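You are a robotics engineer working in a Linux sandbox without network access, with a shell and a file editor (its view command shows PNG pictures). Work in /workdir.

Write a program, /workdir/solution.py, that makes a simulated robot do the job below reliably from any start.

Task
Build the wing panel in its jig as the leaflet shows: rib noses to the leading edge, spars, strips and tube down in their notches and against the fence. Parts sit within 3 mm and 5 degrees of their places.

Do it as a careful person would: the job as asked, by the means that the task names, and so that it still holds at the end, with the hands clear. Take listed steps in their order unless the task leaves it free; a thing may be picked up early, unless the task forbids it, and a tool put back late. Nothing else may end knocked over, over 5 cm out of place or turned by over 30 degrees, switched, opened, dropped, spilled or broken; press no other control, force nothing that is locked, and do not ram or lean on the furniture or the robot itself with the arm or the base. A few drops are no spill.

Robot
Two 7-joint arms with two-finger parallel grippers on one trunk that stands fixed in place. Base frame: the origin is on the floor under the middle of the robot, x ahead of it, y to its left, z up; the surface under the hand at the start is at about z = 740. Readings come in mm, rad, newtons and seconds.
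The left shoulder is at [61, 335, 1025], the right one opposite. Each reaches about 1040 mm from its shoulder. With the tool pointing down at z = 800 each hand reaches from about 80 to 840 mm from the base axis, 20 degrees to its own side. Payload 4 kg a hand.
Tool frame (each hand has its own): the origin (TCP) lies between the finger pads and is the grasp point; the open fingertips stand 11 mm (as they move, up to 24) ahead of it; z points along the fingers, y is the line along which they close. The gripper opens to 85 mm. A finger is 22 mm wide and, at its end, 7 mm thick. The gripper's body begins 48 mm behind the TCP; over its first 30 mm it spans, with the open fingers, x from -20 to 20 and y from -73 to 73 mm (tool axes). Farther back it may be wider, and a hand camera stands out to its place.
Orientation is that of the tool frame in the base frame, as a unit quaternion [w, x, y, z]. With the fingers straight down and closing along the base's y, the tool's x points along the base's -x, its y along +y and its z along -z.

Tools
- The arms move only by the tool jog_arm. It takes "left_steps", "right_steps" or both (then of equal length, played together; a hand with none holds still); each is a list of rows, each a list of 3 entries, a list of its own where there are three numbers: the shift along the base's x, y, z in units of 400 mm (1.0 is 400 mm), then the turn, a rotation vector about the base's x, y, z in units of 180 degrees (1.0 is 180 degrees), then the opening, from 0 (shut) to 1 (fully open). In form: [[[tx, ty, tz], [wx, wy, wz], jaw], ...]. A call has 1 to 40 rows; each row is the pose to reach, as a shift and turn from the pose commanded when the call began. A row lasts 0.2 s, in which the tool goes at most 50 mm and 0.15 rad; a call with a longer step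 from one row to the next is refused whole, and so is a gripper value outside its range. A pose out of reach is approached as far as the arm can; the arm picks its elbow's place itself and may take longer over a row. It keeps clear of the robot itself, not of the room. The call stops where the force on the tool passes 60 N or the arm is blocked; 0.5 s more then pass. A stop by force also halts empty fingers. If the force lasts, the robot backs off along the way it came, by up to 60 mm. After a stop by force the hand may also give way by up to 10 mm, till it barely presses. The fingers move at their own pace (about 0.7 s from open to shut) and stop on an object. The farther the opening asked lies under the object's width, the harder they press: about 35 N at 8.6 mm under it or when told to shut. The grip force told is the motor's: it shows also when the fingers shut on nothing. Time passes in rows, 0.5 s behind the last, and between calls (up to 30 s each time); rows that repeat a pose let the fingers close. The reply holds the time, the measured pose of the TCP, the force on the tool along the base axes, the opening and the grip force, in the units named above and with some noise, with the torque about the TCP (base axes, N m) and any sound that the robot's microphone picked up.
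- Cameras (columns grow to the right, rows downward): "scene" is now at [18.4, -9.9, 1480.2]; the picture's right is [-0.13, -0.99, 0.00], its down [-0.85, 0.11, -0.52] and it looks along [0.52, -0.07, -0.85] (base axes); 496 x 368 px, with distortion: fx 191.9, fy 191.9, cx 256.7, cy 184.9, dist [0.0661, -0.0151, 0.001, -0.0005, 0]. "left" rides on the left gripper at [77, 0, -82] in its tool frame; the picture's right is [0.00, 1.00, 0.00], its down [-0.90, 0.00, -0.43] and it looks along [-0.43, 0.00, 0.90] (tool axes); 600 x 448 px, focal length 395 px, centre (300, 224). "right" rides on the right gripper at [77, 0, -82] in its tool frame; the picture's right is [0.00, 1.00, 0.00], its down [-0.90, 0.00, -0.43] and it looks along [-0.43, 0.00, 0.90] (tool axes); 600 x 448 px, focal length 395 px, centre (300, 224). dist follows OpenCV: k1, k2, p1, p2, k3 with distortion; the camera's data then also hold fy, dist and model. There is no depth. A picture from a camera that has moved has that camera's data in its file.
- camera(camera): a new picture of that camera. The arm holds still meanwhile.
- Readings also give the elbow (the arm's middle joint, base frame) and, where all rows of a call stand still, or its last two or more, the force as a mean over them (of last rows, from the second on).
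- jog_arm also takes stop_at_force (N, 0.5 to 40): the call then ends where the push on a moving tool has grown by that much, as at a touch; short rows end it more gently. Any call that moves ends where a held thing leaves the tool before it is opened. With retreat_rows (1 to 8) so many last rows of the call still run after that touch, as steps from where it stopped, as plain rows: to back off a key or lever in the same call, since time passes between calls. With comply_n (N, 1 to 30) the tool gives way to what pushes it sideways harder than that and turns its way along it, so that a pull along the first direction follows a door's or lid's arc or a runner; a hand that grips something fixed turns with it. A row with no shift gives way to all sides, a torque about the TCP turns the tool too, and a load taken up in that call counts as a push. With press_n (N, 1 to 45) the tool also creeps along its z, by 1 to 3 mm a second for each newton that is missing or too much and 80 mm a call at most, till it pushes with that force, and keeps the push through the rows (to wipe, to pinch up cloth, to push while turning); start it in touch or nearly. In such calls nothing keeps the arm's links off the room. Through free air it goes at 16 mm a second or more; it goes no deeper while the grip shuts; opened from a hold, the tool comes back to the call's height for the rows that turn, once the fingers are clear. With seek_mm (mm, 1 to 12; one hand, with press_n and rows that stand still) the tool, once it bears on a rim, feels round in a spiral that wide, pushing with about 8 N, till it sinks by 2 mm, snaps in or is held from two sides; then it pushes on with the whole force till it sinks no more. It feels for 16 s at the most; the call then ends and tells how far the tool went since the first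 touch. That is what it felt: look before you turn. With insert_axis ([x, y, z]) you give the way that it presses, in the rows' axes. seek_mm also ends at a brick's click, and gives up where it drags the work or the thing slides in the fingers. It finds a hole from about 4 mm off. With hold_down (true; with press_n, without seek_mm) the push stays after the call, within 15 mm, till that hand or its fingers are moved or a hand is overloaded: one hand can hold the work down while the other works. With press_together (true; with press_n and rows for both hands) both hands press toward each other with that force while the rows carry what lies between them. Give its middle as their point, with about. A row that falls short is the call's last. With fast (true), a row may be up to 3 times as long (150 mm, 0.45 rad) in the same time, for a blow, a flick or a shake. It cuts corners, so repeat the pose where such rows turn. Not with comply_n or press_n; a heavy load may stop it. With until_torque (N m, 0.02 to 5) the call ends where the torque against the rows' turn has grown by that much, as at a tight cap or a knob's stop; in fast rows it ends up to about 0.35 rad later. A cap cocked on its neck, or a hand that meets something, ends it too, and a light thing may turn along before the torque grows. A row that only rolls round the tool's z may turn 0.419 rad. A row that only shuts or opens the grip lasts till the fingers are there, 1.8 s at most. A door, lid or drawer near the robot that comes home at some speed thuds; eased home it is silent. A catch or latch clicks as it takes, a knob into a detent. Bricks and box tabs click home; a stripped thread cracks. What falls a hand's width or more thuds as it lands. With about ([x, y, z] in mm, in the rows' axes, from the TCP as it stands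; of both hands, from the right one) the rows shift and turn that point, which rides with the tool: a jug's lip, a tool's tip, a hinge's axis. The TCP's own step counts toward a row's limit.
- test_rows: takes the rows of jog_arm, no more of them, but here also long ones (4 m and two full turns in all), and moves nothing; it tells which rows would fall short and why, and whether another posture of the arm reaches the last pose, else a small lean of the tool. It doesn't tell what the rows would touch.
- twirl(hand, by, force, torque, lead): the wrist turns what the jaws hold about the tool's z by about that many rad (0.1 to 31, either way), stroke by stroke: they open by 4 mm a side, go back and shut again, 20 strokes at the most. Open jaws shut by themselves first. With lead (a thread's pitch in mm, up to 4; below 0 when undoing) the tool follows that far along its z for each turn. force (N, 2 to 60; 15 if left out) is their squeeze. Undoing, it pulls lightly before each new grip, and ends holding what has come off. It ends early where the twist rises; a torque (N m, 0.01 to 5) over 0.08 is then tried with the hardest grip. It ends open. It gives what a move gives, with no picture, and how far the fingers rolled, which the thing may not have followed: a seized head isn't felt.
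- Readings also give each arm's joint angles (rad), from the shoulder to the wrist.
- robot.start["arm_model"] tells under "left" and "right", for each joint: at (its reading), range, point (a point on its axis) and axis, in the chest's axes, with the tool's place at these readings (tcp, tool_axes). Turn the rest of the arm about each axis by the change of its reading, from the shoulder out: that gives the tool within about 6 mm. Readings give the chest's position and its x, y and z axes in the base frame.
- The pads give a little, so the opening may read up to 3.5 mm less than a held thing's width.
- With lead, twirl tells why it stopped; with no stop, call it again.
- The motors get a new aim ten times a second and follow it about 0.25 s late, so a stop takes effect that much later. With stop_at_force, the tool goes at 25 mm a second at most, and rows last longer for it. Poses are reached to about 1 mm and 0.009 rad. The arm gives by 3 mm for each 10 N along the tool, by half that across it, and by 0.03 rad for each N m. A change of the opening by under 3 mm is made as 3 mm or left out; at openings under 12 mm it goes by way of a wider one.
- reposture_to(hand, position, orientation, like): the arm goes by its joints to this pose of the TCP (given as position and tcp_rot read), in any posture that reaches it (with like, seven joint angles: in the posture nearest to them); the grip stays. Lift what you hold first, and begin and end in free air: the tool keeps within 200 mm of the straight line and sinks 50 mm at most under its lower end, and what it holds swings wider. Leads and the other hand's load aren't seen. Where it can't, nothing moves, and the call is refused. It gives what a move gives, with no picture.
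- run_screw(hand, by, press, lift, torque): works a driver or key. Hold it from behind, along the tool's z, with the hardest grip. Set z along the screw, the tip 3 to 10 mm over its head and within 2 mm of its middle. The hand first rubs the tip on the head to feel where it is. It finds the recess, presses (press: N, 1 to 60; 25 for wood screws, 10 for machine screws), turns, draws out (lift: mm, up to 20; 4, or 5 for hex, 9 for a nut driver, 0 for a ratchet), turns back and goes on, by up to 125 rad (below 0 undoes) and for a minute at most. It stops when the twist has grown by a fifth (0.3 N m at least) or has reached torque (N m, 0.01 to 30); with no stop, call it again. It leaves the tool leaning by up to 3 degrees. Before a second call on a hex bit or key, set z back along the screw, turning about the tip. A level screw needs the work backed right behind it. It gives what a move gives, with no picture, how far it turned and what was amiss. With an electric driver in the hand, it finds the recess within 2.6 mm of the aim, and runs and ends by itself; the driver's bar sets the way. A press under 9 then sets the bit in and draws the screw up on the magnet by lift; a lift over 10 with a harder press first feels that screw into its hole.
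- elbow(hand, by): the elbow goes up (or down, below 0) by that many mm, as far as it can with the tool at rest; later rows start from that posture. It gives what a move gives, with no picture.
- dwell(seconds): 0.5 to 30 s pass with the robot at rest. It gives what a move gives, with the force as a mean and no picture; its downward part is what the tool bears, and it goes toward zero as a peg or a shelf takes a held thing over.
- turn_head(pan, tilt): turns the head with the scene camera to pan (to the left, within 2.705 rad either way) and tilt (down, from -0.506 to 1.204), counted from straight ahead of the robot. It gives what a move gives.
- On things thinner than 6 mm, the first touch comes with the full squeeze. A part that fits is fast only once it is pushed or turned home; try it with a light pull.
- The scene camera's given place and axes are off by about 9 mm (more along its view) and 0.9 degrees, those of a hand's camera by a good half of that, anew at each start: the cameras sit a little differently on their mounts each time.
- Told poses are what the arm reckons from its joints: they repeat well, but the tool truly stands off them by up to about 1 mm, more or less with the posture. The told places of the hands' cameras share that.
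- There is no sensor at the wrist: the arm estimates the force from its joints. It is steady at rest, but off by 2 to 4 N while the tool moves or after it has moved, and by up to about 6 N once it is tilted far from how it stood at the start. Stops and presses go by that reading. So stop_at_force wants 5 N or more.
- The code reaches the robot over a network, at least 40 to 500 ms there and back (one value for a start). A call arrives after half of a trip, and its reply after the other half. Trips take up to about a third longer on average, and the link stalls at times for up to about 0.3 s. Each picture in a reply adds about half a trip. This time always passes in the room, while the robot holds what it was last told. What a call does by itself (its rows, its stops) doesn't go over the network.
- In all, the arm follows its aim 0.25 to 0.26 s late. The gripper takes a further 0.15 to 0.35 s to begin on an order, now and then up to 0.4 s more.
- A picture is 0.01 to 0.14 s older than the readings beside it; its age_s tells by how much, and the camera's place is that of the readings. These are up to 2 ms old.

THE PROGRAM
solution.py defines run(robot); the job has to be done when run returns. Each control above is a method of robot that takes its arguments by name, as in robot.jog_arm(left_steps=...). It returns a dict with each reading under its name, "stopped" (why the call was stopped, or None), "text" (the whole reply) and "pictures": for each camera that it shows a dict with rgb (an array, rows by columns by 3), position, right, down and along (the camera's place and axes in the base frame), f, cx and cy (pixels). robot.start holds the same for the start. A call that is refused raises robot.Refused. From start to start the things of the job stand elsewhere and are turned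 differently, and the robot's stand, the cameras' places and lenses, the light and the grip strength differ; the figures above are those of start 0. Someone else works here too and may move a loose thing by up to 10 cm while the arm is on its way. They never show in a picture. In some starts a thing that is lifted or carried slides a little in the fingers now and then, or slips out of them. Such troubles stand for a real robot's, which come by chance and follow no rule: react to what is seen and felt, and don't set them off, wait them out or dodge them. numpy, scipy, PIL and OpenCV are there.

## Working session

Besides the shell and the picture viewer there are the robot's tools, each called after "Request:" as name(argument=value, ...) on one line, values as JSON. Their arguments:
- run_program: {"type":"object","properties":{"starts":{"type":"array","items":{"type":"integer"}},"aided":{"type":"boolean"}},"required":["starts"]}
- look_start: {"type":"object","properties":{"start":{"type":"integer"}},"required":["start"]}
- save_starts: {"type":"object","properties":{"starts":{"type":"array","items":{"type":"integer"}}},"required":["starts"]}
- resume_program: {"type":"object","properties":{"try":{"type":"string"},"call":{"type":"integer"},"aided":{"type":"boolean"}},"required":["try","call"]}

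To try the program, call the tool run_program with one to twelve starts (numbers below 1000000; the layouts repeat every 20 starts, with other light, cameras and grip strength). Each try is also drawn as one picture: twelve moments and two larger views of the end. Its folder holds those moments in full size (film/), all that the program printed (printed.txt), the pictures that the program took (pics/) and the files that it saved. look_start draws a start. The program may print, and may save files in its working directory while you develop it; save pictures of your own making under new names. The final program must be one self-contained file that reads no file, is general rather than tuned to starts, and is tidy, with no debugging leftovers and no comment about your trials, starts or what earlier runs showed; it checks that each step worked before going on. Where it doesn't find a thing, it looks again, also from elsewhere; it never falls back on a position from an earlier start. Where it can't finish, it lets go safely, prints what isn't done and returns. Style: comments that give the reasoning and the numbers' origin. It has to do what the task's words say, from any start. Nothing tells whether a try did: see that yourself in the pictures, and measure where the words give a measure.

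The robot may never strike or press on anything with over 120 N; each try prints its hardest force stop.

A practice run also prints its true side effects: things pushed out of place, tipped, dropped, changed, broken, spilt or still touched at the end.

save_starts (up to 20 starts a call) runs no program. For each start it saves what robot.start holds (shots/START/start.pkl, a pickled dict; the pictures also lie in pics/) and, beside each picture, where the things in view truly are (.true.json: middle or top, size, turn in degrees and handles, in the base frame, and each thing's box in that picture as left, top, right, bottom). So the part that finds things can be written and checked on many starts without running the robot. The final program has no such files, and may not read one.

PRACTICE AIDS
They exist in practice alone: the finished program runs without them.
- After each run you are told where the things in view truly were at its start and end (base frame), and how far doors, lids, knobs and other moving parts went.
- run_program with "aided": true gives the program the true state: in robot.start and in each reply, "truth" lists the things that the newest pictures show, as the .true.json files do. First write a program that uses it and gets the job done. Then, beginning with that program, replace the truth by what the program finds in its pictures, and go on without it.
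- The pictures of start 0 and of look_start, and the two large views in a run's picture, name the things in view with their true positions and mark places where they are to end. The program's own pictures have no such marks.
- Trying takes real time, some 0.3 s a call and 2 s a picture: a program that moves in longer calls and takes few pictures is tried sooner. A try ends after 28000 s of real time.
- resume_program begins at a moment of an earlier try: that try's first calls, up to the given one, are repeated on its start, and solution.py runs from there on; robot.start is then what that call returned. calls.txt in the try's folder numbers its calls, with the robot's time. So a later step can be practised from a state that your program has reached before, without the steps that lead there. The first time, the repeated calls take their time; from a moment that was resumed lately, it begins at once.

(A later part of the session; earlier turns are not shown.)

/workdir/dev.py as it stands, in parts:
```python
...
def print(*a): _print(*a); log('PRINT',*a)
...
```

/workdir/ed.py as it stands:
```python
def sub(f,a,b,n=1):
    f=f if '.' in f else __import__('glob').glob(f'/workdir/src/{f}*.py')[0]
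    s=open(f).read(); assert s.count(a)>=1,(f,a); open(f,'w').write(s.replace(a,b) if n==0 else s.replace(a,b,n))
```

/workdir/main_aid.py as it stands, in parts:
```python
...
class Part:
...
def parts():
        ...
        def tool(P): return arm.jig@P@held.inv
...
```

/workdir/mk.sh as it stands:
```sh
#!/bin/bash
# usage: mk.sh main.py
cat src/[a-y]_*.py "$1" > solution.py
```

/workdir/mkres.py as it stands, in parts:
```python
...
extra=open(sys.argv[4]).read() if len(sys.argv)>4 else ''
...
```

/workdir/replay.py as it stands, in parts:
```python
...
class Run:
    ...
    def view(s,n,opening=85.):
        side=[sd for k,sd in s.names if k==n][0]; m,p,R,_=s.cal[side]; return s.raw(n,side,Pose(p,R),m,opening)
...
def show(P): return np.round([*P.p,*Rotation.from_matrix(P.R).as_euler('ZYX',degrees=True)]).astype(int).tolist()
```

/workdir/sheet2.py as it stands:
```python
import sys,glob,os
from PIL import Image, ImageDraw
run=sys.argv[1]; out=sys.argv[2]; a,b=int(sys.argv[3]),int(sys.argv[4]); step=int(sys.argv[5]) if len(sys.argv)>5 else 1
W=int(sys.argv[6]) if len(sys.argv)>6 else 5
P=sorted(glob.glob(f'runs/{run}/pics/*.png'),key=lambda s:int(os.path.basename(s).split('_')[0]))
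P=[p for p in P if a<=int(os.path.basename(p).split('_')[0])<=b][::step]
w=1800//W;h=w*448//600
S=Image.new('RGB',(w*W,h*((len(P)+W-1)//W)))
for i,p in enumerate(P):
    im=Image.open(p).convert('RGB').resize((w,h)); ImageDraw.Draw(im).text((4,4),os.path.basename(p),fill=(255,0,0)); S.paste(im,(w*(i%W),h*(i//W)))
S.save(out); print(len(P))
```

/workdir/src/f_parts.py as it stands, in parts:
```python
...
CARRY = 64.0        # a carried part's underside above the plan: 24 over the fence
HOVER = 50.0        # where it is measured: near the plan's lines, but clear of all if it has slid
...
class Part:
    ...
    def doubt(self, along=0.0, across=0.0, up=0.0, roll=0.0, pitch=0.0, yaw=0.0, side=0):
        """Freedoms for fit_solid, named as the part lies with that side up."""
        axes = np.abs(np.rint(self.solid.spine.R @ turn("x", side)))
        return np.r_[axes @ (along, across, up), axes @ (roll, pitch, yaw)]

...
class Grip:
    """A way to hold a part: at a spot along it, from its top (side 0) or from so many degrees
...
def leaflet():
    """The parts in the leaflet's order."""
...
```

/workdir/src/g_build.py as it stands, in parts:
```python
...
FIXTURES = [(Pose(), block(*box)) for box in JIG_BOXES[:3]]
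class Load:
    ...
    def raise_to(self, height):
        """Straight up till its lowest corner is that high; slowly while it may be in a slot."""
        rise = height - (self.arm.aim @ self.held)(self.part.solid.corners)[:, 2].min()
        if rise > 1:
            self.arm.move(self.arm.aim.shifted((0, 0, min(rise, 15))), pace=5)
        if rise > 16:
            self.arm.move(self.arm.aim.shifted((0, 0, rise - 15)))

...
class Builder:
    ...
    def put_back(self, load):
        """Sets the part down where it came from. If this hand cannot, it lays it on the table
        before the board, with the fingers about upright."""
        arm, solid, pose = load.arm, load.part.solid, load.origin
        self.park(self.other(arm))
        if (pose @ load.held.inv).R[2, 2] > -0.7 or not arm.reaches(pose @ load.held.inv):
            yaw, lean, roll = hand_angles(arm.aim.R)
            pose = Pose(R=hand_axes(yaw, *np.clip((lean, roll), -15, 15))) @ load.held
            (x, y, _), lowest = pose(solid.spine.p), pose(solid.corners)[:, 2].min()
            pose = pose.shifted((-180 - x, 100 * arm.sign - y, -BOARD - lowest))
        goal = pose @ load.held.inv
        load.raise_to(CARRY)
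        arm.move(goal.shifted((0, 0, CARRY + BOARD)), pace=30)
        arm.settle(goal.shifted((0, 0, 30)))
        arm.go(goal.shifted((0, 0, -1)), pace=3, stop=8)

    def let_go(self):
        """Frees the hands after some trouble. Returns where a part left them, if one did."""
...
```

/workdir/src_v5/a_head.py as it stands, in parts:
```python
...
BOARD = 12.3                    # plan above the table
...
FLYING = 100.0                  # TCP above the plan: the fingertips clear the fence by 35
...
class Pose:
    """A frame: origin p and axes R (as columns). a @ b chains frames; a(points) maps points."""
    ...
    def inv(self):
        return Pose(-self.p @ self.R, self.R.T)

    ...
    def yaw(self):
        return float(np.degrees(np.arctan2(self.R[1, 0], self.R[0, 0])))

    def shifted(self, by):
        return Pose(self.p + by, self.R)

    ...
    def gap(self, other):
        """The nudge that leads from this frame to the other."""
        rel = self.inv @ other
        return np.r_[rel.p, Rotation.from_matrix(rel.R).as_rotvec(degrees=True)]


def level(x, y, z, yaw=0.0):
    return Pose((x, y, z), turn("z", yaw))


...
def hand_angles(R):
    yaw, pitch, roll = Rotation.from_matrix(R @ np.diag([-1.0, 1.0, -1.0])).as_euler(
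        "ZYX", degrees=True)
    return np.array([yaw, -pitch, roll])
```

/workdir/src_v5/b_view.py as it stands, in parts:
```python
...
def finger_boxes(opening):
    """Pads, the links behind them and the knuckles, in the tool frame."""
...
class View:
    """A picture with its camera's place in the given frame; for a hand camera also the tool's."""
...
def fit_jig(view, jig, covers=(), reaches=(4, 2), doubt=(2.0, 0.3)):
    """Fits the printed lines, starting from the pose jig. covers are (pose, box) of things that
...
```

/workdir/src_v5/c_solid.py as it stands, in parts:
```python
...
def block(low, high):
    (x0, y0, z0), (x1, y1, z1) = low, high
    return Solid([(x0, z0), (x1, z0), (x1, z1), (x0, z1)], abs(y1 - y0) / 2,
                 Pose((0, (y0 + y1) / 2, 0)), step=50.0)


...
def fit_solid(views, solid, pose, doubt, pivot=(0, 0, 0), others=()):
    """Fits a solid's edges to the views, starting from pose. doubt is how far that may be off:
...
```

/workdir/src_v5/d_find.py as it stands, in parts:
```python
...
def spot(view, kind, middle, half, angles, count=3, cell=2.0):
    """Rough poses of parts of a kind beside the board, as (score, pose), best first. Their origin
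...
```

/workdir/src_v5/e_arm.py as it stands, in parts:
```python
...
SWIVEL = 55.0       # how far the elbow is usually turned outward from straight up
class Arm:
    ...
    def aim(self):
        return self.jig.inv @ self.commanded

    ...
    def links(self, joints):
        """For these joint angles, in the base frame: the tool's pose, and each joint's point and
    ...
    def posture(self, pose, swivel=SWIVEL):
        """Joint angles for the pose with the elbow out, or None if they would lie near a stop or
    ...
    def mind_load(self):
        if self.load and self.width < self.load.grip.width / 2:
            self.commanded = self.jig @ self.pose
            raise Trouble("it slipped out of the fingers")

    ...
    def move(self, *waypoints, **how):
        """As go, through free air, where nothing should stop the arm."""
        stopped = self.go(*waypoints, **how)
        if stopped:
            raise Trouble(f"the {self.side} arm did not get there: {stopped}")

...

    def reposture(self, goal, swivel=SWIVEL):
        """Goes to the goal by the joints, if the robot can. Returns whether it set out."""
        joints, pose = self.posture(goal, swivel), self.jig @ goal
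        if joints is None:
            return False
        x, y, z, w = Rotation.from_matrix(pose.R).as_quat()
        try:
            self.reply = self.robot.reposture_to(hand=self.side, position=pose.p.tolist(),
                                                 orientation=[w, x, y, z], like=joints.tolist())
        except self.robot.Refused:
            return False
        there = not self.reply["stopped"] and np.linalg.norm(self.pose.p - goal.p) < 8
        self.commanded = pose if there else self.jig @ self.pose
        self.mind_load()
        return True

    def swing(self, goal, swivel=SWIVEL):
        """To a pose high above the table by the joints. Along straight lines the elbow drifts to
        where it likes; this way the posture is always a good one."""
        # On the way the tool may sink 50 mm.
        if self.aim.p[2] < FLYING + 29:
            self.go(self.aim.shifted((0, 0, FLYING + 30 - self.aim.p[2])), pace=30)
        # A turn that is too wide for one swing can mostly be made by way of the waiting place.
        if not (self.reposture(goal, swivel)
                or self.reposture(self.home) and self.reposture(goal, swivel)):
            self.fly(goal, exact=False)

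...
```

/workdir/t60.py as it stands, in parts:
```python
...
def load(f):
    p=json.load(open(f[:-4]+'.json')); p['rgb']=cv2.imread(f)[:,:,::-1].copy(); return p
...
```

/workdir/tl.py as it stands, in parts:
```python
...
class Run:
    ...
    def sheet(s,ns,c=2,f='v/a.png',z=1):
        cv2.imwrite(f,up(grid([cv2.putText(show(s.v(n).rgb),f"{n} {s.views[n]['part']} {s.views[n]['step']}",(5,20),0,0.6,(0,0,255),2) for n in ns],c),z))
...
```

```bash
cd /workdir && python - <<'E'
from ed import sub
sub('e_','''    def reposture(self, goal, swivel=SWIVEL):
        """Goes to the goal by the joints, if the robot can. Returns whether it set out."""
        joints, pose = self.posture(goal, swivel), self.jig @ goal
        if joints is None:
            return False
        x, y, z, w = Rotation.from_matrix(pose.R).as_quat()
        try:
            self.reply = self.robot.reposture_to(hand=self.side, position=pose.p.tolist(),
                                                 orientation=[w, x, y, z], like=joints.tolist())
        except self.robot.Refused:
            return False
        there = not self.reply["stopped"] and np.linalg.norm(self.pose.p - goal.p) < 8
        self.commanded = pose if there else self.jig @ self.pose
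        self.mind_load()
        return True
''','''    def reposture(self, goal, swivel=SWIVEL, stages=1):
        """Goes to the goal by the joints, in so many stages. Returns whether the robot took them
        all on."""
        joints = self.posture(goal, swivel)
        if joints is None:
            return False
        postures = np.linspace(self.reply[self.side + "_joint angles"], joints, stages + 1)[1:]
        poses = [self.links(like)[0] for like in postures[:-1]] + [self.jig @ goal]
        if any(self.jig.inv(pose.p)[2] < FLYING for pose in poses[:-1]):
            return False
        for pose, like in zip(poses, postures):
            x, y, z, w = Rotation.from_matrix(pose.R).as_quat()
            try:
                self.reply = self.robot.reposture_to(hand=self.side, position=pose.p.tolist(),
                                                     orientation=[w, x, y, z], like=like.tolist())
            except self.robot.Refused:
                return False
            reached = self.jig @ self.pose
            there = not self.reply["stopped"] and np.linalg.norm(reached.p - pose.p) < 8
            self.commanded = pose if there else reached
            self.mind_load()
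        return True
''')
sub('e_','''        # A turn that is too wide for one swing can mostly be made by way of the waiting place.
        if not (self.reposture(goal, swivel)
                or self.reposture(self.home) and self.reposture(goal, swivel)):
''','''        # A turn that is too wide for one swing goes by way of the waiting place, or bit by bit.
        if not (self.reposture(goal, swivel) or self.reposture(self.home)
                and any(self.reposture(goal, swivel, stages) for stages in (1, 5))):
''')
sub('g_','''        load.raise_to(CARRY)
        arm.move(goal.shifted((0, 0, CARRY + BOARD)), pace=30)
''','''        load.raise_to(CARRY)
        # From a hand-over, a straight way might lead the wrist into its stops.
        if arm.aim.R[2, 2] > -0.6:
            arm.swing(goal.shifted((0, 0, 2 * FLYING)))
        arm.move(goal.shifted((0, 0, CARRY + BOARD)), pace=30)
''')
E
python mkres.py 029_start202 13 "level(-200,-120,40,30)"; python -c "import solution"; awk 'length>100 {print FILENAME": "FNR}' src/*.py
```

```text
(no output)
```

Request:
resume_program(try="029_start202", call=524, aided=true)

```text
start 202: the program ran to its end; ended at 1408 s after 75 calls; force stops 0; side effects: none; picture: runs/032_start202/film.png
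truly, at the start (base frame, mm): plywood rib middle [543.0, -302.0, 769.0], turned -90.0 degrees; plywood rib middle [542.0, -164.0, 769.0], turned -90.0 degrees; plywood rib middle [542.0, -233.0, 769.0], turned -90.0 degrees; balsa rib middle [542.0, -141.0, 769.0], turned -90.0 degrees; balsa rib middle [542.0, -187.0, 769.0], turned -90.0 degrees; balsa rib middle [542.0, -210.0, 769.0], turned -90.0 degrees; balsa rib middle [542.0, -256.0, 769.0], turned -90.0 degrees; balsa rib middle [542.0, -279.0, 769.0], turned -90.0 degrees; balsa rib middle [543.0, -325.0, 769.0], turned -90.0 degrees; trailing edge middle [593.0, 482.0, 756.0], turned -2.0 degrees; leading edge middle [565.0, 432.0, 759.0], turned 178.0 degrees; carbon strip middle [590.0, 408.0, 755.0], turned -2.0 degrees; spruce spar middle [589.0, 379.0, 756.0], turned -2.0 degrees; carbon strip middle [588.0, 350.0, 755.0], turned -2.0 degrees; spruce spar middle [586.0, 321.0, 756.0], turned -2.0 degrees; brass joiner tube middle [408.0, 120.0, 744.0], turned -113.0 degrees
truly, at the end (base frame, mm): plywood rib middle [606.0, 175.0, 775.0], turned -90.0 degrees; plywood rib middle [606.0, 255.0, 775.0], turned -90.0 degrees; plywood rib middle [606.0, 215.0, 775.0], turned -90.0 degrees; balsa rib middle [606.0, 135.0, 775.0], turned -90.0 degrees; balsa rib middle [606.0, 95.0, 775.0], turned -90.0 degrees; balsa rib middle [606.0, 55.0, 775.0], turned -90.0 degrees; balsa rib middle [606.0, 15.0, 775.0], turned -90.0 degrees; balsa rib middle [606.0, -25.0, 775.0], turned -90.0 degrees; balsa rib middle [606.0, -65.0, 775.0], turned -90.0 degrees; trailing edge middle [518.0, 96.0, 766.0], turned -90.0 degrees; leading edge middle [687.0, 96.0, 769.0], turned -90.0 degrees; carbon strip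 middle [590.0, 408.0, 755.0], turned -2.0 degrees; spruce spar middle [589.0, 379.0, 756.0], turned -2.0 degrees; carbon strip middle [588.0, 350.0, 755.0], turned -2.0 degrees; spruce spar middle [633.0, 96.0, 766.0], turned -90.0 degrees; brass joiner tube middle [605.0, 211.0, 779.0], turned 90.0 degrees
```

```bash
cd /workdir && cut -c1-200 runs/032_start202/log.txt; python sheet2.py 032_start202 /tmp/a.png 606 2000 1 4
```

```text
model 2.86418
fk [ 0.31  0.39  0.15 -0.01 -0.02 -0.02]
model 2.6559
fk [-0.27  0.07  0.32 -0.12 -0.05  0.01]
0s call 0 wing tip
   strays 0 14 [(0.61, [-180, -136, -6, 45, 0, -31], ''), (0.52, [-196, -142, 3, 45, 1, 52], '')]
   refine 3 0.58 [-180, -130, -8, 44, 0, 26] 
   inspect 1.17 [-192, -144, 0, -136, 0, -179] 
   FIND 22 [-192, -144, 0, -136, 0, -179] 
   grip left side 180 [44.  0. -1.] [-0. -1.  4.]
   fit last_look [7] [-0.12 -0.19 -0.   -0.    0.   -0.03] [0.6  0.75] 
    clasp 30 32.1 [ 0.2 -0.2 -1.4] [-0.7, 3.3, 1.6]
   PLAN 32 [-64.   1.  12.] [ -70.  -84. -160.] [-70. -84.  20.] {'left': 55.0, 'right': 55.0}
   REFUSED 34 hand_over reposture_to it found no way there; nothing moved
   REFUSED 35 hand_over reposture_to it found no way there; nothing moved
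   fit last_look [8] [-3.67  0.72  0.   -0.    0.   -0.6 ] [0.68 0.34] T[-0.1  0.4  1.9] y-15 t86
    clasp 49 26.7 [ 0.1 -0.1  0.3] [1.7, 1.0, -3.6]
   jig 10 [ 0.46 -0.19  0.05  0.01 -0.01  0.01] 1.0
   fit measure [9] [-0.28  0.    0.19  0.   -0.09 -0.  ] [0.74 0.85] 
   fit measure [10] [-0.38 -0.43 -0.   -0.    0.    0.98] [0.69 0.43] 
   fit measure [9, 10] [-0.28  0.16 -0.85 -0.   -1.14 -0.21] [0.65 0.77] 
   lower 65 -0.35 [-0.5  -0.16 12.34  0.   -0.06  0.09] [1.8, -0.8, 2.1] 26.7 
   fit seated [11] [0.05 0.   0.69 0.   0.18 0.  ] [0.82 0.52] 
   fit seated [11] [0.05 0.   0.69 0.   0.18 0.  ] [0.82 0.52] 
end 1408.2
6
```

View /tmp/a.png

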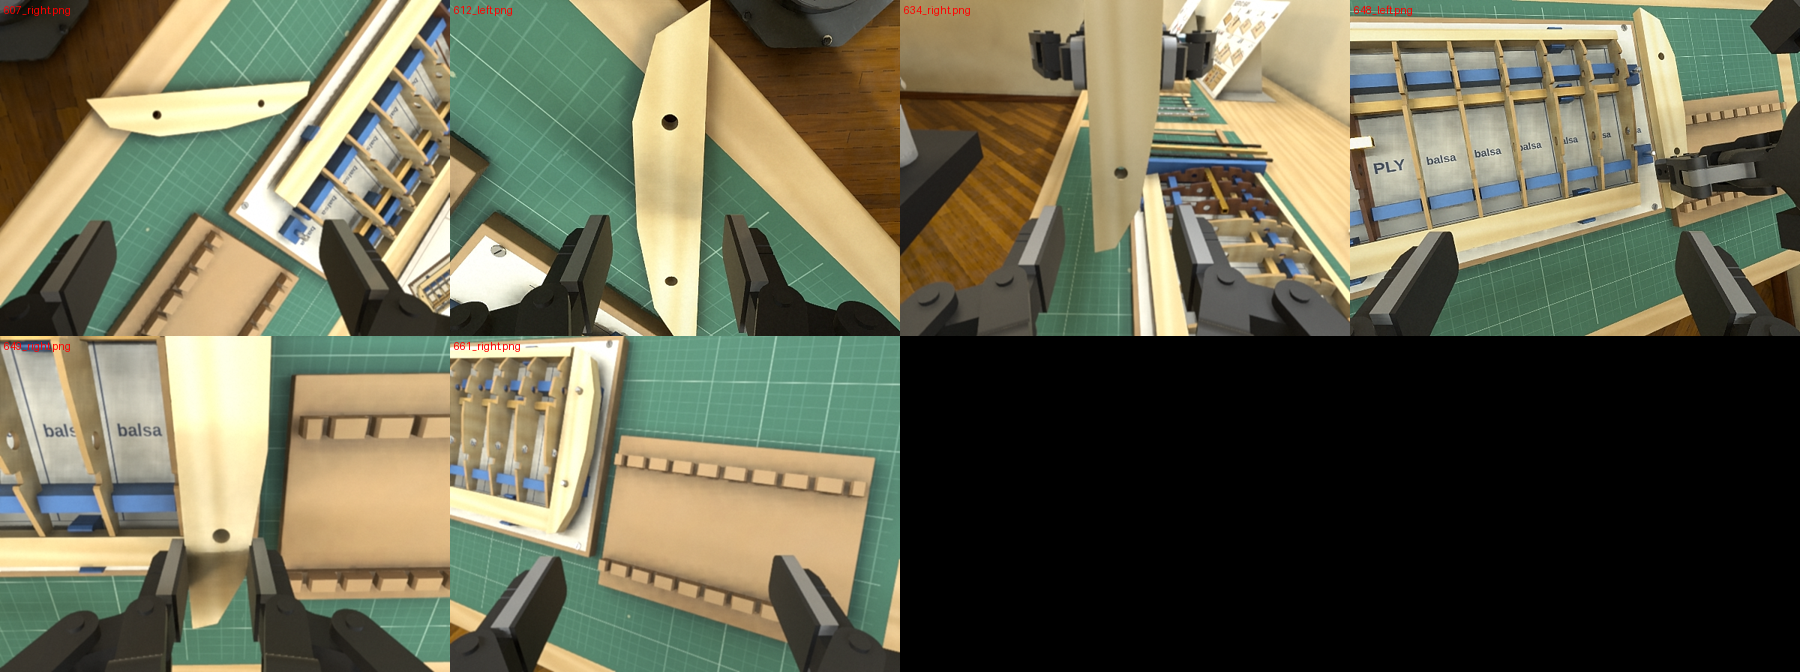

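```bash
cd /workdir
./mk.sh /dev/null; cat > t84.py <<'E'
from replay import *
part=leaflet()[13]
def mkview(d):
    p=dict(d['pic']); p['rgb']=cv2.imdecode(p['rgb'],1); return View(p,Pose(*d['jig']),Pose(*d['tool']),d['width'],d['mount'],d['gains'])
def ex(view,rough):
    return [round(float(fit_solid([view],part.solid,rough@t,part.doubt(along=16,across=7,yaw=3.5))[1].sum()),2) for t in part.twins]
for f in sorted(glob.glob('runs/02[78]_*/data.pkl')):
    D=pickle.load(open(f,'rb')); F=[x for x in D['fits'] if x['kind']=='tip' and x['step']=='examine']
    print(f[5:17],[ex(mkview(D['views'][x['views'][0]]),Pose(*x['start'])) for x in F[:2]],flush=True)
r=Run('029_start202'); st=part.stock
s,rough=spot(r.view(634),'tip',st.middle,st.half,st.angles,6)[0]; print('flipped',s,show(rough),ex(r.view(637),rough))
E
python t84.py; for s in 200 201 208 209 211 204; do echo $s $(ls runs/029_start$s/pics | grep png | sort -n | sed 's/.png//g; s/_right/r/g; s/_left/l/g; s/^0*//' | tail -n +19| tr '\n' ' ' | tr -d '0-9 '); done
```

```text
027_start130 [[1.36, 0.91]]
027_start131 [[1.38, 0.93]]
027_start132 [[1.41, 0.89]]
027_start133 [[1.15, 0.92]]
027_start134 [[1.27, 0.87]]
027_start135 [[1.42, 0.93]]
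027_start136 [[1.44, 1.0], [0.42, 0.4]]
027_start137 [[1.32, 0.98]]
027_start138 [[1.34, 0.76]]
027_start139 [[1.31, 0.79], [1.27, 0.82]]
027_start141 [[1.51, 1.04]]
027_start142 [[1.31, 0.89]]
028_start133 [[1.22, 0.9]]
028_start134 [[1.27, 0.88]]
028_start141 [[1.48, 1.03]]
028_start143 [[1.44, 0.98]]
028_start144 [[1.44, 1.03]]
028_start145 [[1.27, 0.84], [1.33, 0.88]]
028_start146 [[1.43, 0.99]]
028_start147 [[1.44, 0.93]]
028_start148 [[1.42, 1.0]]
028_start149 [[1.32, 0.92]]
028_start156 [[1.59, 1.03]]
028_start160 [[1.39, 0.82], [1.32, 0.8]]
flipped 0.6403360366821289 [-184, -136, -12, 45, 0, 0] [0.91, 1.34]
200 lllrlrrrrlrrrrrlrrrrrlrrrrrlrrrrrlrrrrrlrrrrrlrrrrrlrrrrrlrrlllrlrlllrlrrrrrrrrrrlllrlrrrrlrrlllrlrlllrlrlllrlr
201 lllrlrrrrlrrllllrrrllllrrlrrrrrlrlrlrrrrrrrrrlrrrrrlrrrrrlrrrrrlrrrrrlrrrrrlrrrrrlrrrrrlrrlllrlrlllrlrrrrrrrrrrlllrlrrrrlrrlllrlrlllrlrlllrlr
208 lllrlrrrrlrrrrrlrrrrrlrrrrrlrrrrrlrrrrrlrrrrrlrrrrrlrrrrrlrrlllrlrlllrlrrrrrrrrrrlllrlrrrrlrrlllrlrlllrlrllllllllllllrlrlllrlr
209 lllrlrrrrlrrrrrlrrrrrlrrrrrlrrrrrlrrrrrlrrrrrlrrrrrlrrrrrlrrlllrlrlllrlrrrrrrrrrrrrrrrrrrrrrrrrrrrrlllllllrlrrrrrrrrlllrlrrrrlrrlllrlrlllrlrlllrlr
211 lllrlrrrrlrrrrrlrrrrrlrrrrrlrrrrrlrrrrrlrrrrrlrrrrrlrrrrrlrrlllrlrlllrlrrrrrrrrrrlllrlrrrrrrrlrrlllrlrlllrlrllllllllllllrlrlllrlr
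204 lllrlrrrrlrrrrrlrrrrrlrrrrrlrrrrrlrrrrrlrrrrrlrrrrrlrrrrrlrrllllrlrlllrlrrrrrrrrrrlllrlrrrrrrrlrrrrrrlllrlrlllrlrlllrlr
```

```bash
cd /workdir && ls runs/029_start201/pics | grep png | sort -n | sed 's/.png//g; s/_right/r/g; s/_left/l/g; s/^0*//' | sed -n 19,66p | tr '\n' ' '; python sheet2.py 029_start201 /tmp/a.png 100 240 1 6
```

```text
72l 76l 79l 99r 100l 111r 115r 119r 122r 137l 138r 148r 153l 156l 160l 163l 168r 171r 174r 179l 182l 185l 189l 194r 201r 213l 214r 224r 227r 230r 234r 249l 250r 259l 260r 270l 271r 288r 291r 294r 298r 301r 304r 307r 310r 321l 322r 332r 27
```

View /tmp/a.png

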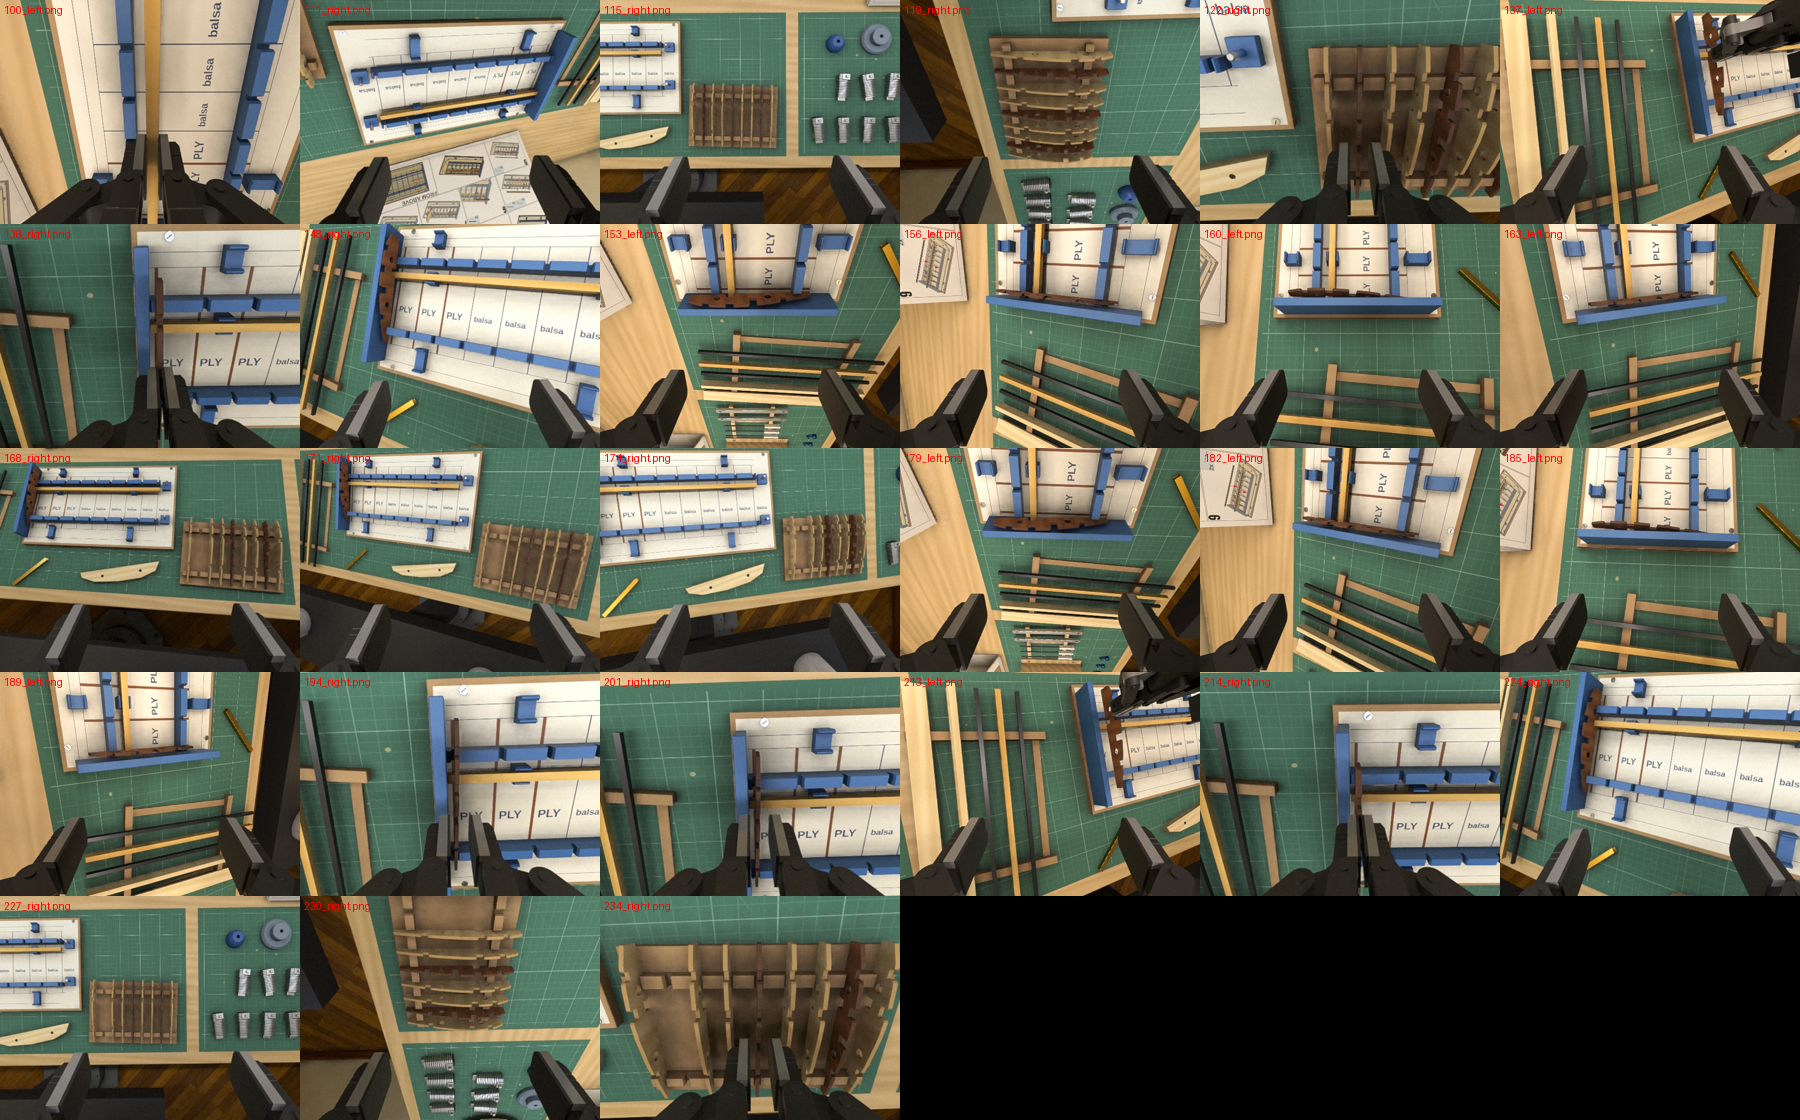

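```bash
cd /workdir && python sheet2.py 029_start201 /tmp/a.png 249 332 1 4
```

```text
17
```

View /tmp/a.png

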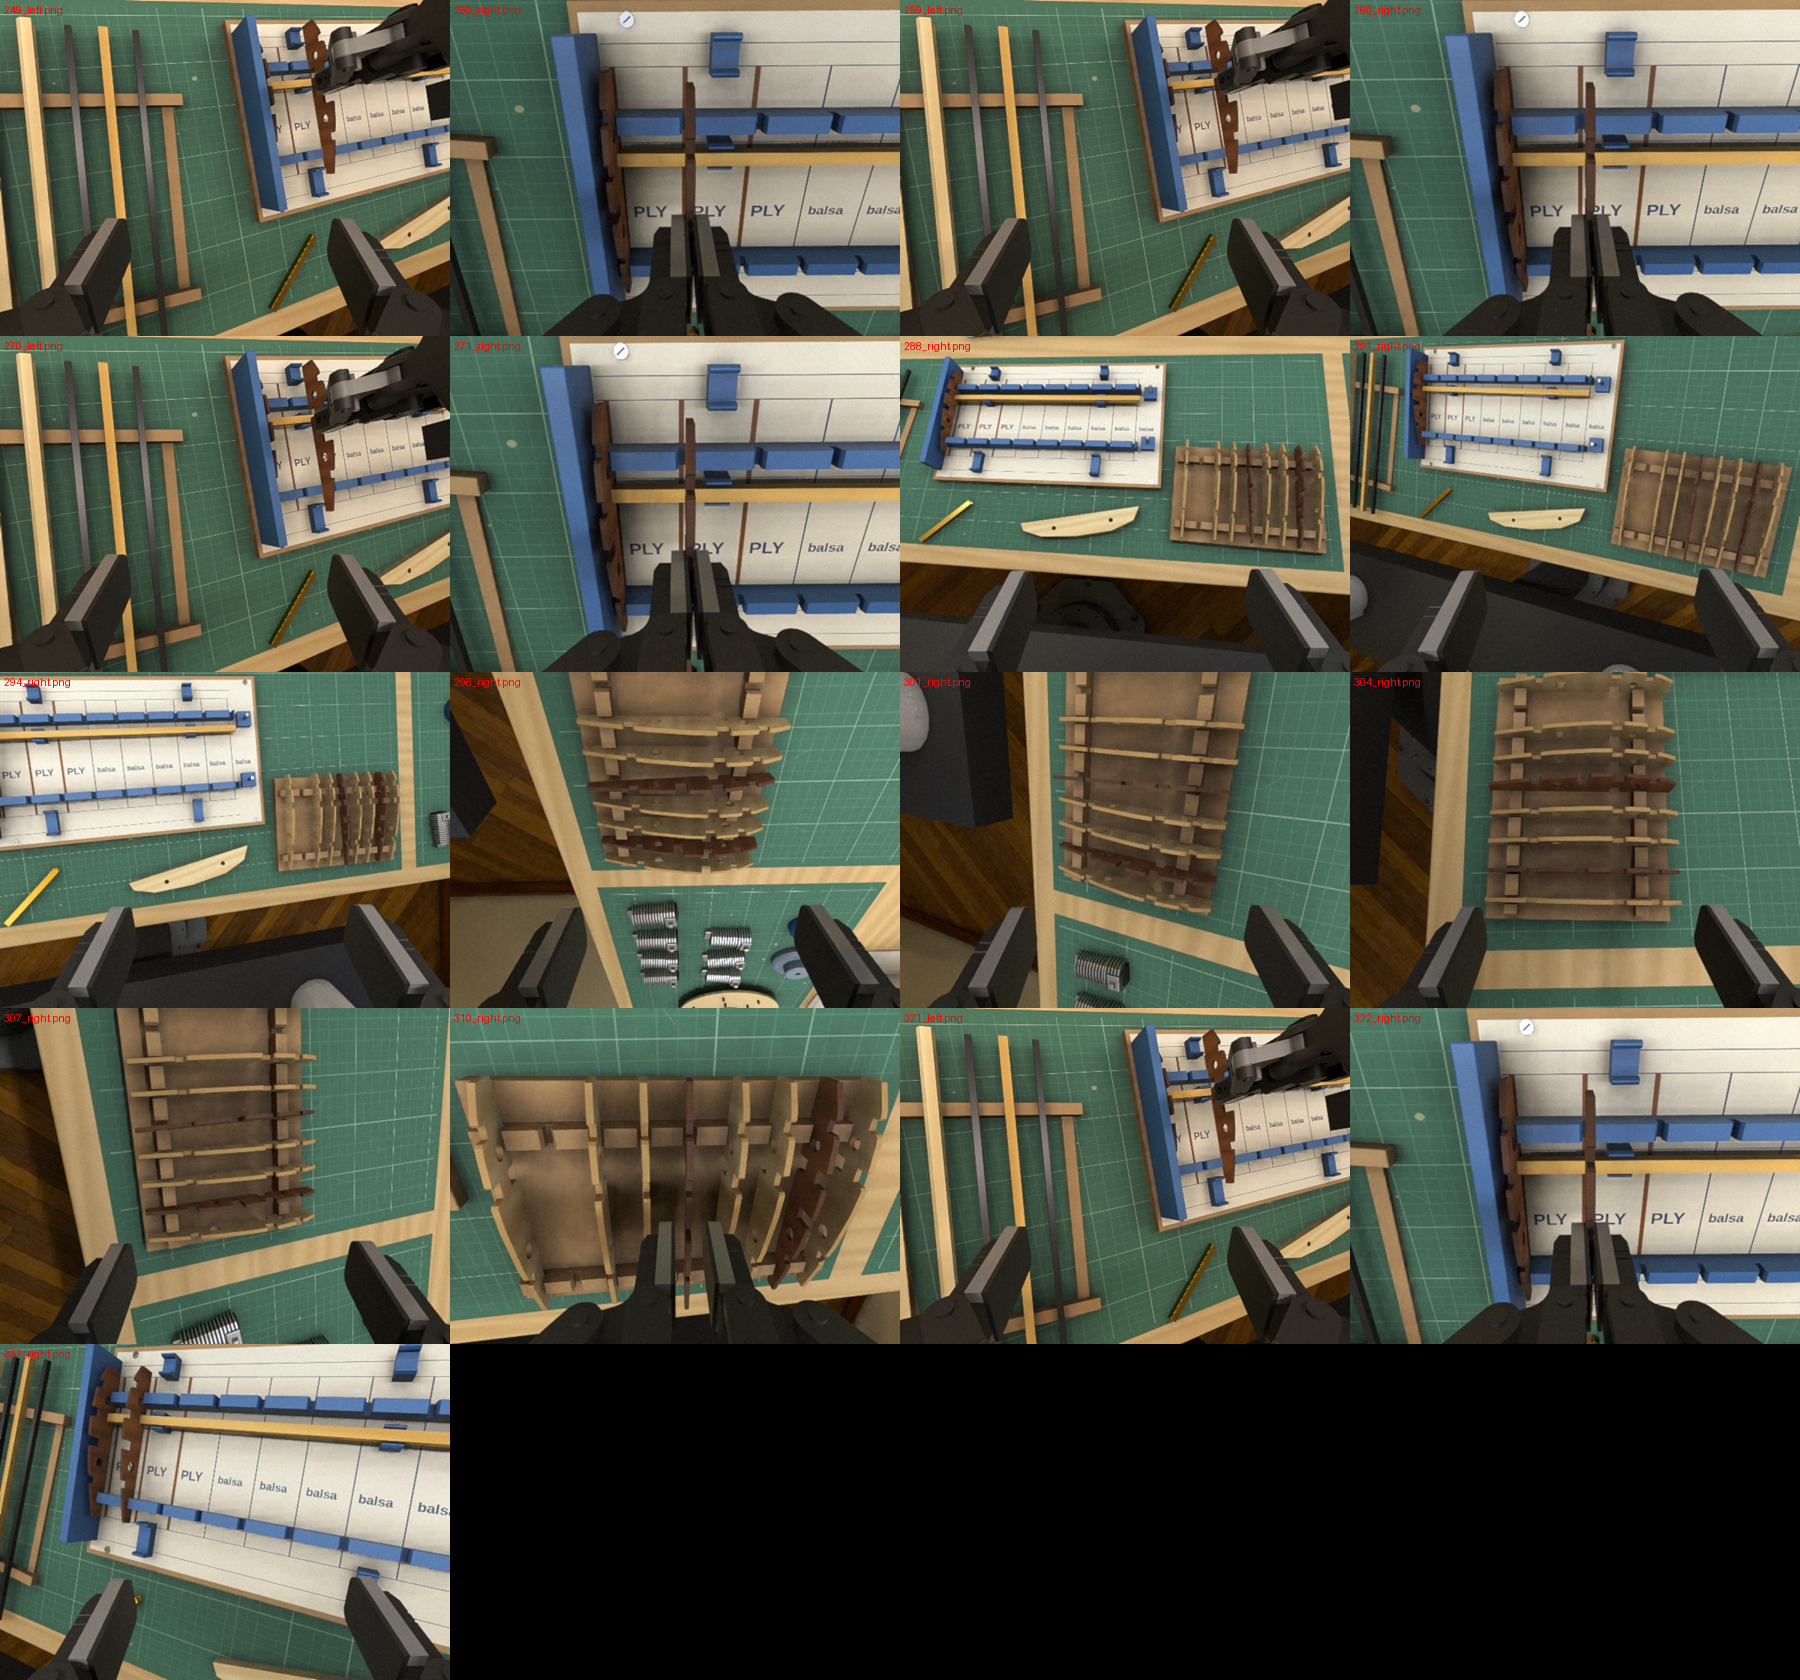

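```bash
cd /workdir && cat > t85.py <<'E'
from replay import *
r=Run('029_start201'); parts=leaflet()
def go(k,ns,no):
    part=parts[k]; obst=FIXTURES+[(p.place,p.solid) for p in parts[:k]]
    side,own=r.view(ns),r.view(no,2.7); tool=own.tool; yaw=hand_angles(tool.R)
    grip=Grip(part,13,0,0 if abs(yaw[0])<90 else 180,yaw[1]); pose=tool@grip.tool.inv
    covers=[(at,s.box) for at,s in obst+[(pose,part.solid)]]
    j,sh=fit_jig(side,Pose(),covers,(7,4,2),(3.,.5)); side.camera=j.inv@side.camera
    J,share=fit_jig(own,Pose(),covers); side.camera=J@side.camera
    others=obst+[(tool,block(*b)) for b in finger_boxes(2.7)]
    P,c=fit_solid([side],part.solid,pose,part.doubt(along=4,up=9,pitch=5),grip.point,others)
    Q,c2=fit_solid([own],part.solid,P,part.doubt(along=3,across=2.5,yaw=1),grip.point)
    hov=level(0,part.place.p[1],HOVER)
    print(ns,'tool',tool.p,yaw,'jig',Pose().gap(J),round(share,2),'sj',round(sh,2),'\n    side',(J@hov).gap(P),c,'own',(J@hov).gap(Q),c2)
for k,a,b in[(1,137,138),(1,213,214),(2,249,250),(2,259,260),(2,270,271),(2,321,322)]: go(k,a,b)
E
python t85.py
```

```text
left [-0.24  1.03 -9.48  0.12 -0.58  0.05] [506.46 -56.25 751.75] 0.7196045521702452
right [-6.17 -4.46 -2.44 -0.07  0.09  0.54] [505.77 -54.29 752.12] 1.3483908084010248
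137 tool [ 12.71 160.38  90.51] [179.86   0.24  -0.19] jig [-0.21  0.36 -0.46 -0.01  0.    0.04] 0.93 sj 0.64 
    side [ 26.35   0.1    1.04  -1.86  -0.3  179.81] [0.28 0.23] own [  23.23    4.57    0.99    1.86    0.3  -179.99] [0.57 0.54]
213 tool [ 36.91 160.34  95.  ] [-179.96    0.38   -0.14] jig [ 0.    0.42 -0.22  0.05 -0.02  0.05] 1.0 sj 0.67 
    side [ 52.64   0.04  -0.72   0.06  -0.14 179.99] [0.55 0.35] own [ 52.1    4.64  -0.71   0.06  -0.14 179.94] [0.47 0.65]
249 tool [ 12.91 120.6   87.39] [-179.88    0.     -0.11] jig [ 0.15  0.49 -0.3   0.04  0.    0.05] 0.85 sj 0.63 
    side [  25.62    0.23    0.52    0.73    0.1  -179.93] [0.34 0.23] own [ 24.35   1.5    0.52  -0.73  -0.1  179.96] [0.3  0.12]
259 tool [ 12.51 118.23  88.09] [-179.89    0.     -0.11] jig [-0.    0.71 -0.18  0.05 -0.03  0.06] 0.9 sj 0.67 
    side [  25.27   -2.36    1.58   -0.23    0.1  -179.95] [0.38 0.25] own [  25.38   -2.5     1.58   -0.23    0.1  -179.3 ] [0.3  0.06]
270 tool [ 10.69 118.43  83.31] [-179.87    0.02   -0.13] jig [-0.13  0.48 -0.18  0.03 -0.01  0.06] 0.85 sj 0.64 
    side [  23.71   -1.94   -3.3    -0.21    0.15 -179.94] [0.37 0.23] own [  23.78   -2.18   -3.3    -0.2     0.15 -179.01] [0.31 0.32]
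321 tool [ 12.19 120.42  87.44] [-179.97   -0.19   -0.24] jig [-0.    0.4  -0.29 -0.05 -0.04  0.05] 0.88 sj 0.62 
    side [ 25.5    0.11   0.78  -1.69  -0.46 179.97] [0.36 0.29] own [  24.14    1.73    0.76    1.69    0.46 -179.98] [0.16 0.43]
```

```bash
cd /workdir && sed -i 's/Grip(part,13,0,0 if abs(yaw\[0\])<90 else 180,yaw\[1\])/Grip(part,38 if ns==213 else 13,0,180 if abs(yaw[0])<90 else 0,yaw[1])/' t85.py && python t85.py; cat t66.py; sed -n '/^def calibrate/,$p' src/b_view.py
```

```text
137 tool [ 12.71 160.38  90.51] [179.86   0.24  -0.19] jig [-0.19  0.37 -0.44  0.   -0.    0.04] 0.94 sj 0.65 
    side [ 0.14  0.17  0.87  0.19  0.23 -0.18] [0.31 0.59] own [0.28 0.09 0.87 0.19 0.23 0.03] [0.52 0.61]
213 tool [ 36.91 160.34  95.  ] [-179.96    0.38   -0.14] jig [ 0.01  0.46 -0.19  0.09 -0.01  0.05] 1.0 sj 0.66 
    side [-1.07  0.04 -0.86  0.05  0.   -0.01] [0.61 0.61] own [-0.77 -1.67 -0.86  0.05  0.    2.22] [0.33 0.44]
249 tool [ 12.91 120.6   87.39] [-179.88    0.     -0.11] jig [ 0.15  0.48 -0.31  0.02 -0.01  0.06] 0.87 sj 0.63 
    side [-0.05  0.19 -0.07  0.09  0.11  0.07] [0.52 0.6 ] own [ 0.14  2.2  -0.07  0.08  0.12 -1.31] [0.2  0.61]
259 tool [ 12.51 118.23  88.09] [-179.89    0.     -0.11] jig [ 0.    0.71 -0.18  0.05 -0.03  0.06] 0.9 sj 0.66 
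    side [-0.29 -2.39  1.68  0.06  0.03  0.05] [0.37 0.56] own [ 0.34 -2.69  1.67  0.06  0.03  0.56] [0.4  0.54]
270 tool [ 10.69 118.43  83.31] [-179.87    0.02   -0.13] jig [-0.13  0.48 -0.17  0.03 -0.01  0.06] 0.86 sj 0.64 
    side [-2.12 -1.98 -3.24  0.1   0.05  0.06] [0.4  0.51] own [-1.46 -2.27 -3.24  0.1   0.05  0.55] [0.4  0.51]
321 tool [ 12.19 120.42  87.44] [-179.97   -0.19   -0.24] jig [ 0.    0.42 -0.27 -0.04 -0.04  0.06] 0.89 sj 0.62 
    side [-0.52  0.12 -0.2   0.28 -0.28 -0.02] [0.51 0.58] own [-0.38  0.19 -0.2   0.28 -0.28  0.03] [0.51 0.53]
from tl import *
import sys,collections
E=collections.defaultdict(list); TL=collections.defaultdict(list)
for pat in sys.argv[1:]:
  for f in sorted(glob.glob(f'runs/{pat}/data.pkl')):
    r=Run(f.split('/')[-2])
    if len(r.views)<50: continue
    J=Pose(*[v for v in r.views if v['side']=='left'][-1]['jig']); T=[c['truth'] for c in r.calls if c['truth']]
    if not T: continue
    T=max(T[-25:][::-1],key=len); D={}
    for p in leaflet():
        c=p.place((p.solid.box[0]+p.solid.box[1])/2); C=[t for t in T if KIND.get(t['name'])==p.kind]
        if not C: continue
        t=min(C,key=lambda t:np.linalg.norm(J.inv(t['centre'])-c)); d=J.inv(t['centre'])-c
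        if np.linalg.norm(d)<6: D[p.name]=d; TL[p.name].append(t['tilt'])
    R=[d for n,d in D.items() if n.startswith('rib')]
    if len(R)<9: continue
    for n,d in D.items(): E[n].append(d-np.mean(R,0))
for n,d in E.items(): d=np.array(d); print(n,len(d),d.mean(0),d.std(0),'ymin/max',d[:,1].min().round(1),d[:,1].max().round(1),'tilt',np.bincount(np.array(TL[n],int)))
def calibrate(views):
    """Finds how the camera really sits on its mount from pictures of the jig taken with the hand
    turned and leant different ways: the right mount makes them all agree on one level jig.
    The views are in the frame of the jig as roughly known. Returns the mount's nudge, the jig
    in that frame and the misfit."""
    starts = [spot_jig(view, (0, 0, 0), (200, 280))[0] for view in views]
    # The bays look alike, so a view along the jig may be off by one.
    middle = np.median([start.p[1] for start in starts])
    starts = [start.shifted((0, BAY * round((middle - start.p[1]) / BAY), 0)) for start in starts]
    mount = np.zeros(6)
    for reaches, doubt in (((12, 8, 4, 2), (8, 1)), ((6, 3, 2), (3, 0.5))):
        seen = []
        for view, start in zip(views, starts):
            view.camera = view.told.nudged(mount)
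            found, share = fit_jig(view, start, reaches=reaches, doubt=doubt)
            if share > 0.6:
                seen.append((view.told, found.inv @ view.camera, found))
        if len(seen) < 3:
            raise Trouble("the jig's lines were not found in enough pictures")

        def misfit(x, seen=seen):
            gaps = [(level(*x[6:]) @ on_jig).gap(told.nudged(x[:6])) for told, on_jig, _ in seen]
            # The arm repeats to about 0.3 mm and 0.05 degrees between postures.
            return np.r_[(np.array(gaps) / np.repeat((0.3, 0.05), 3)).ravel(),
                         x[:6] / np.repeat((6.0, 0.7), 3)]

        fit = least_squares(misfit, np.r_[mount, seen[0][2].p, seen[0][2].yaw], loss="soft_l1",
                            f_scale=2.0)
        mount, jig = fit.x[:6], level(*fit.x[6:])
        starts = [jig] * len(views)
    return mount, jig, float(np.sqrt(np.mean(fit.fun ** 2)))
```

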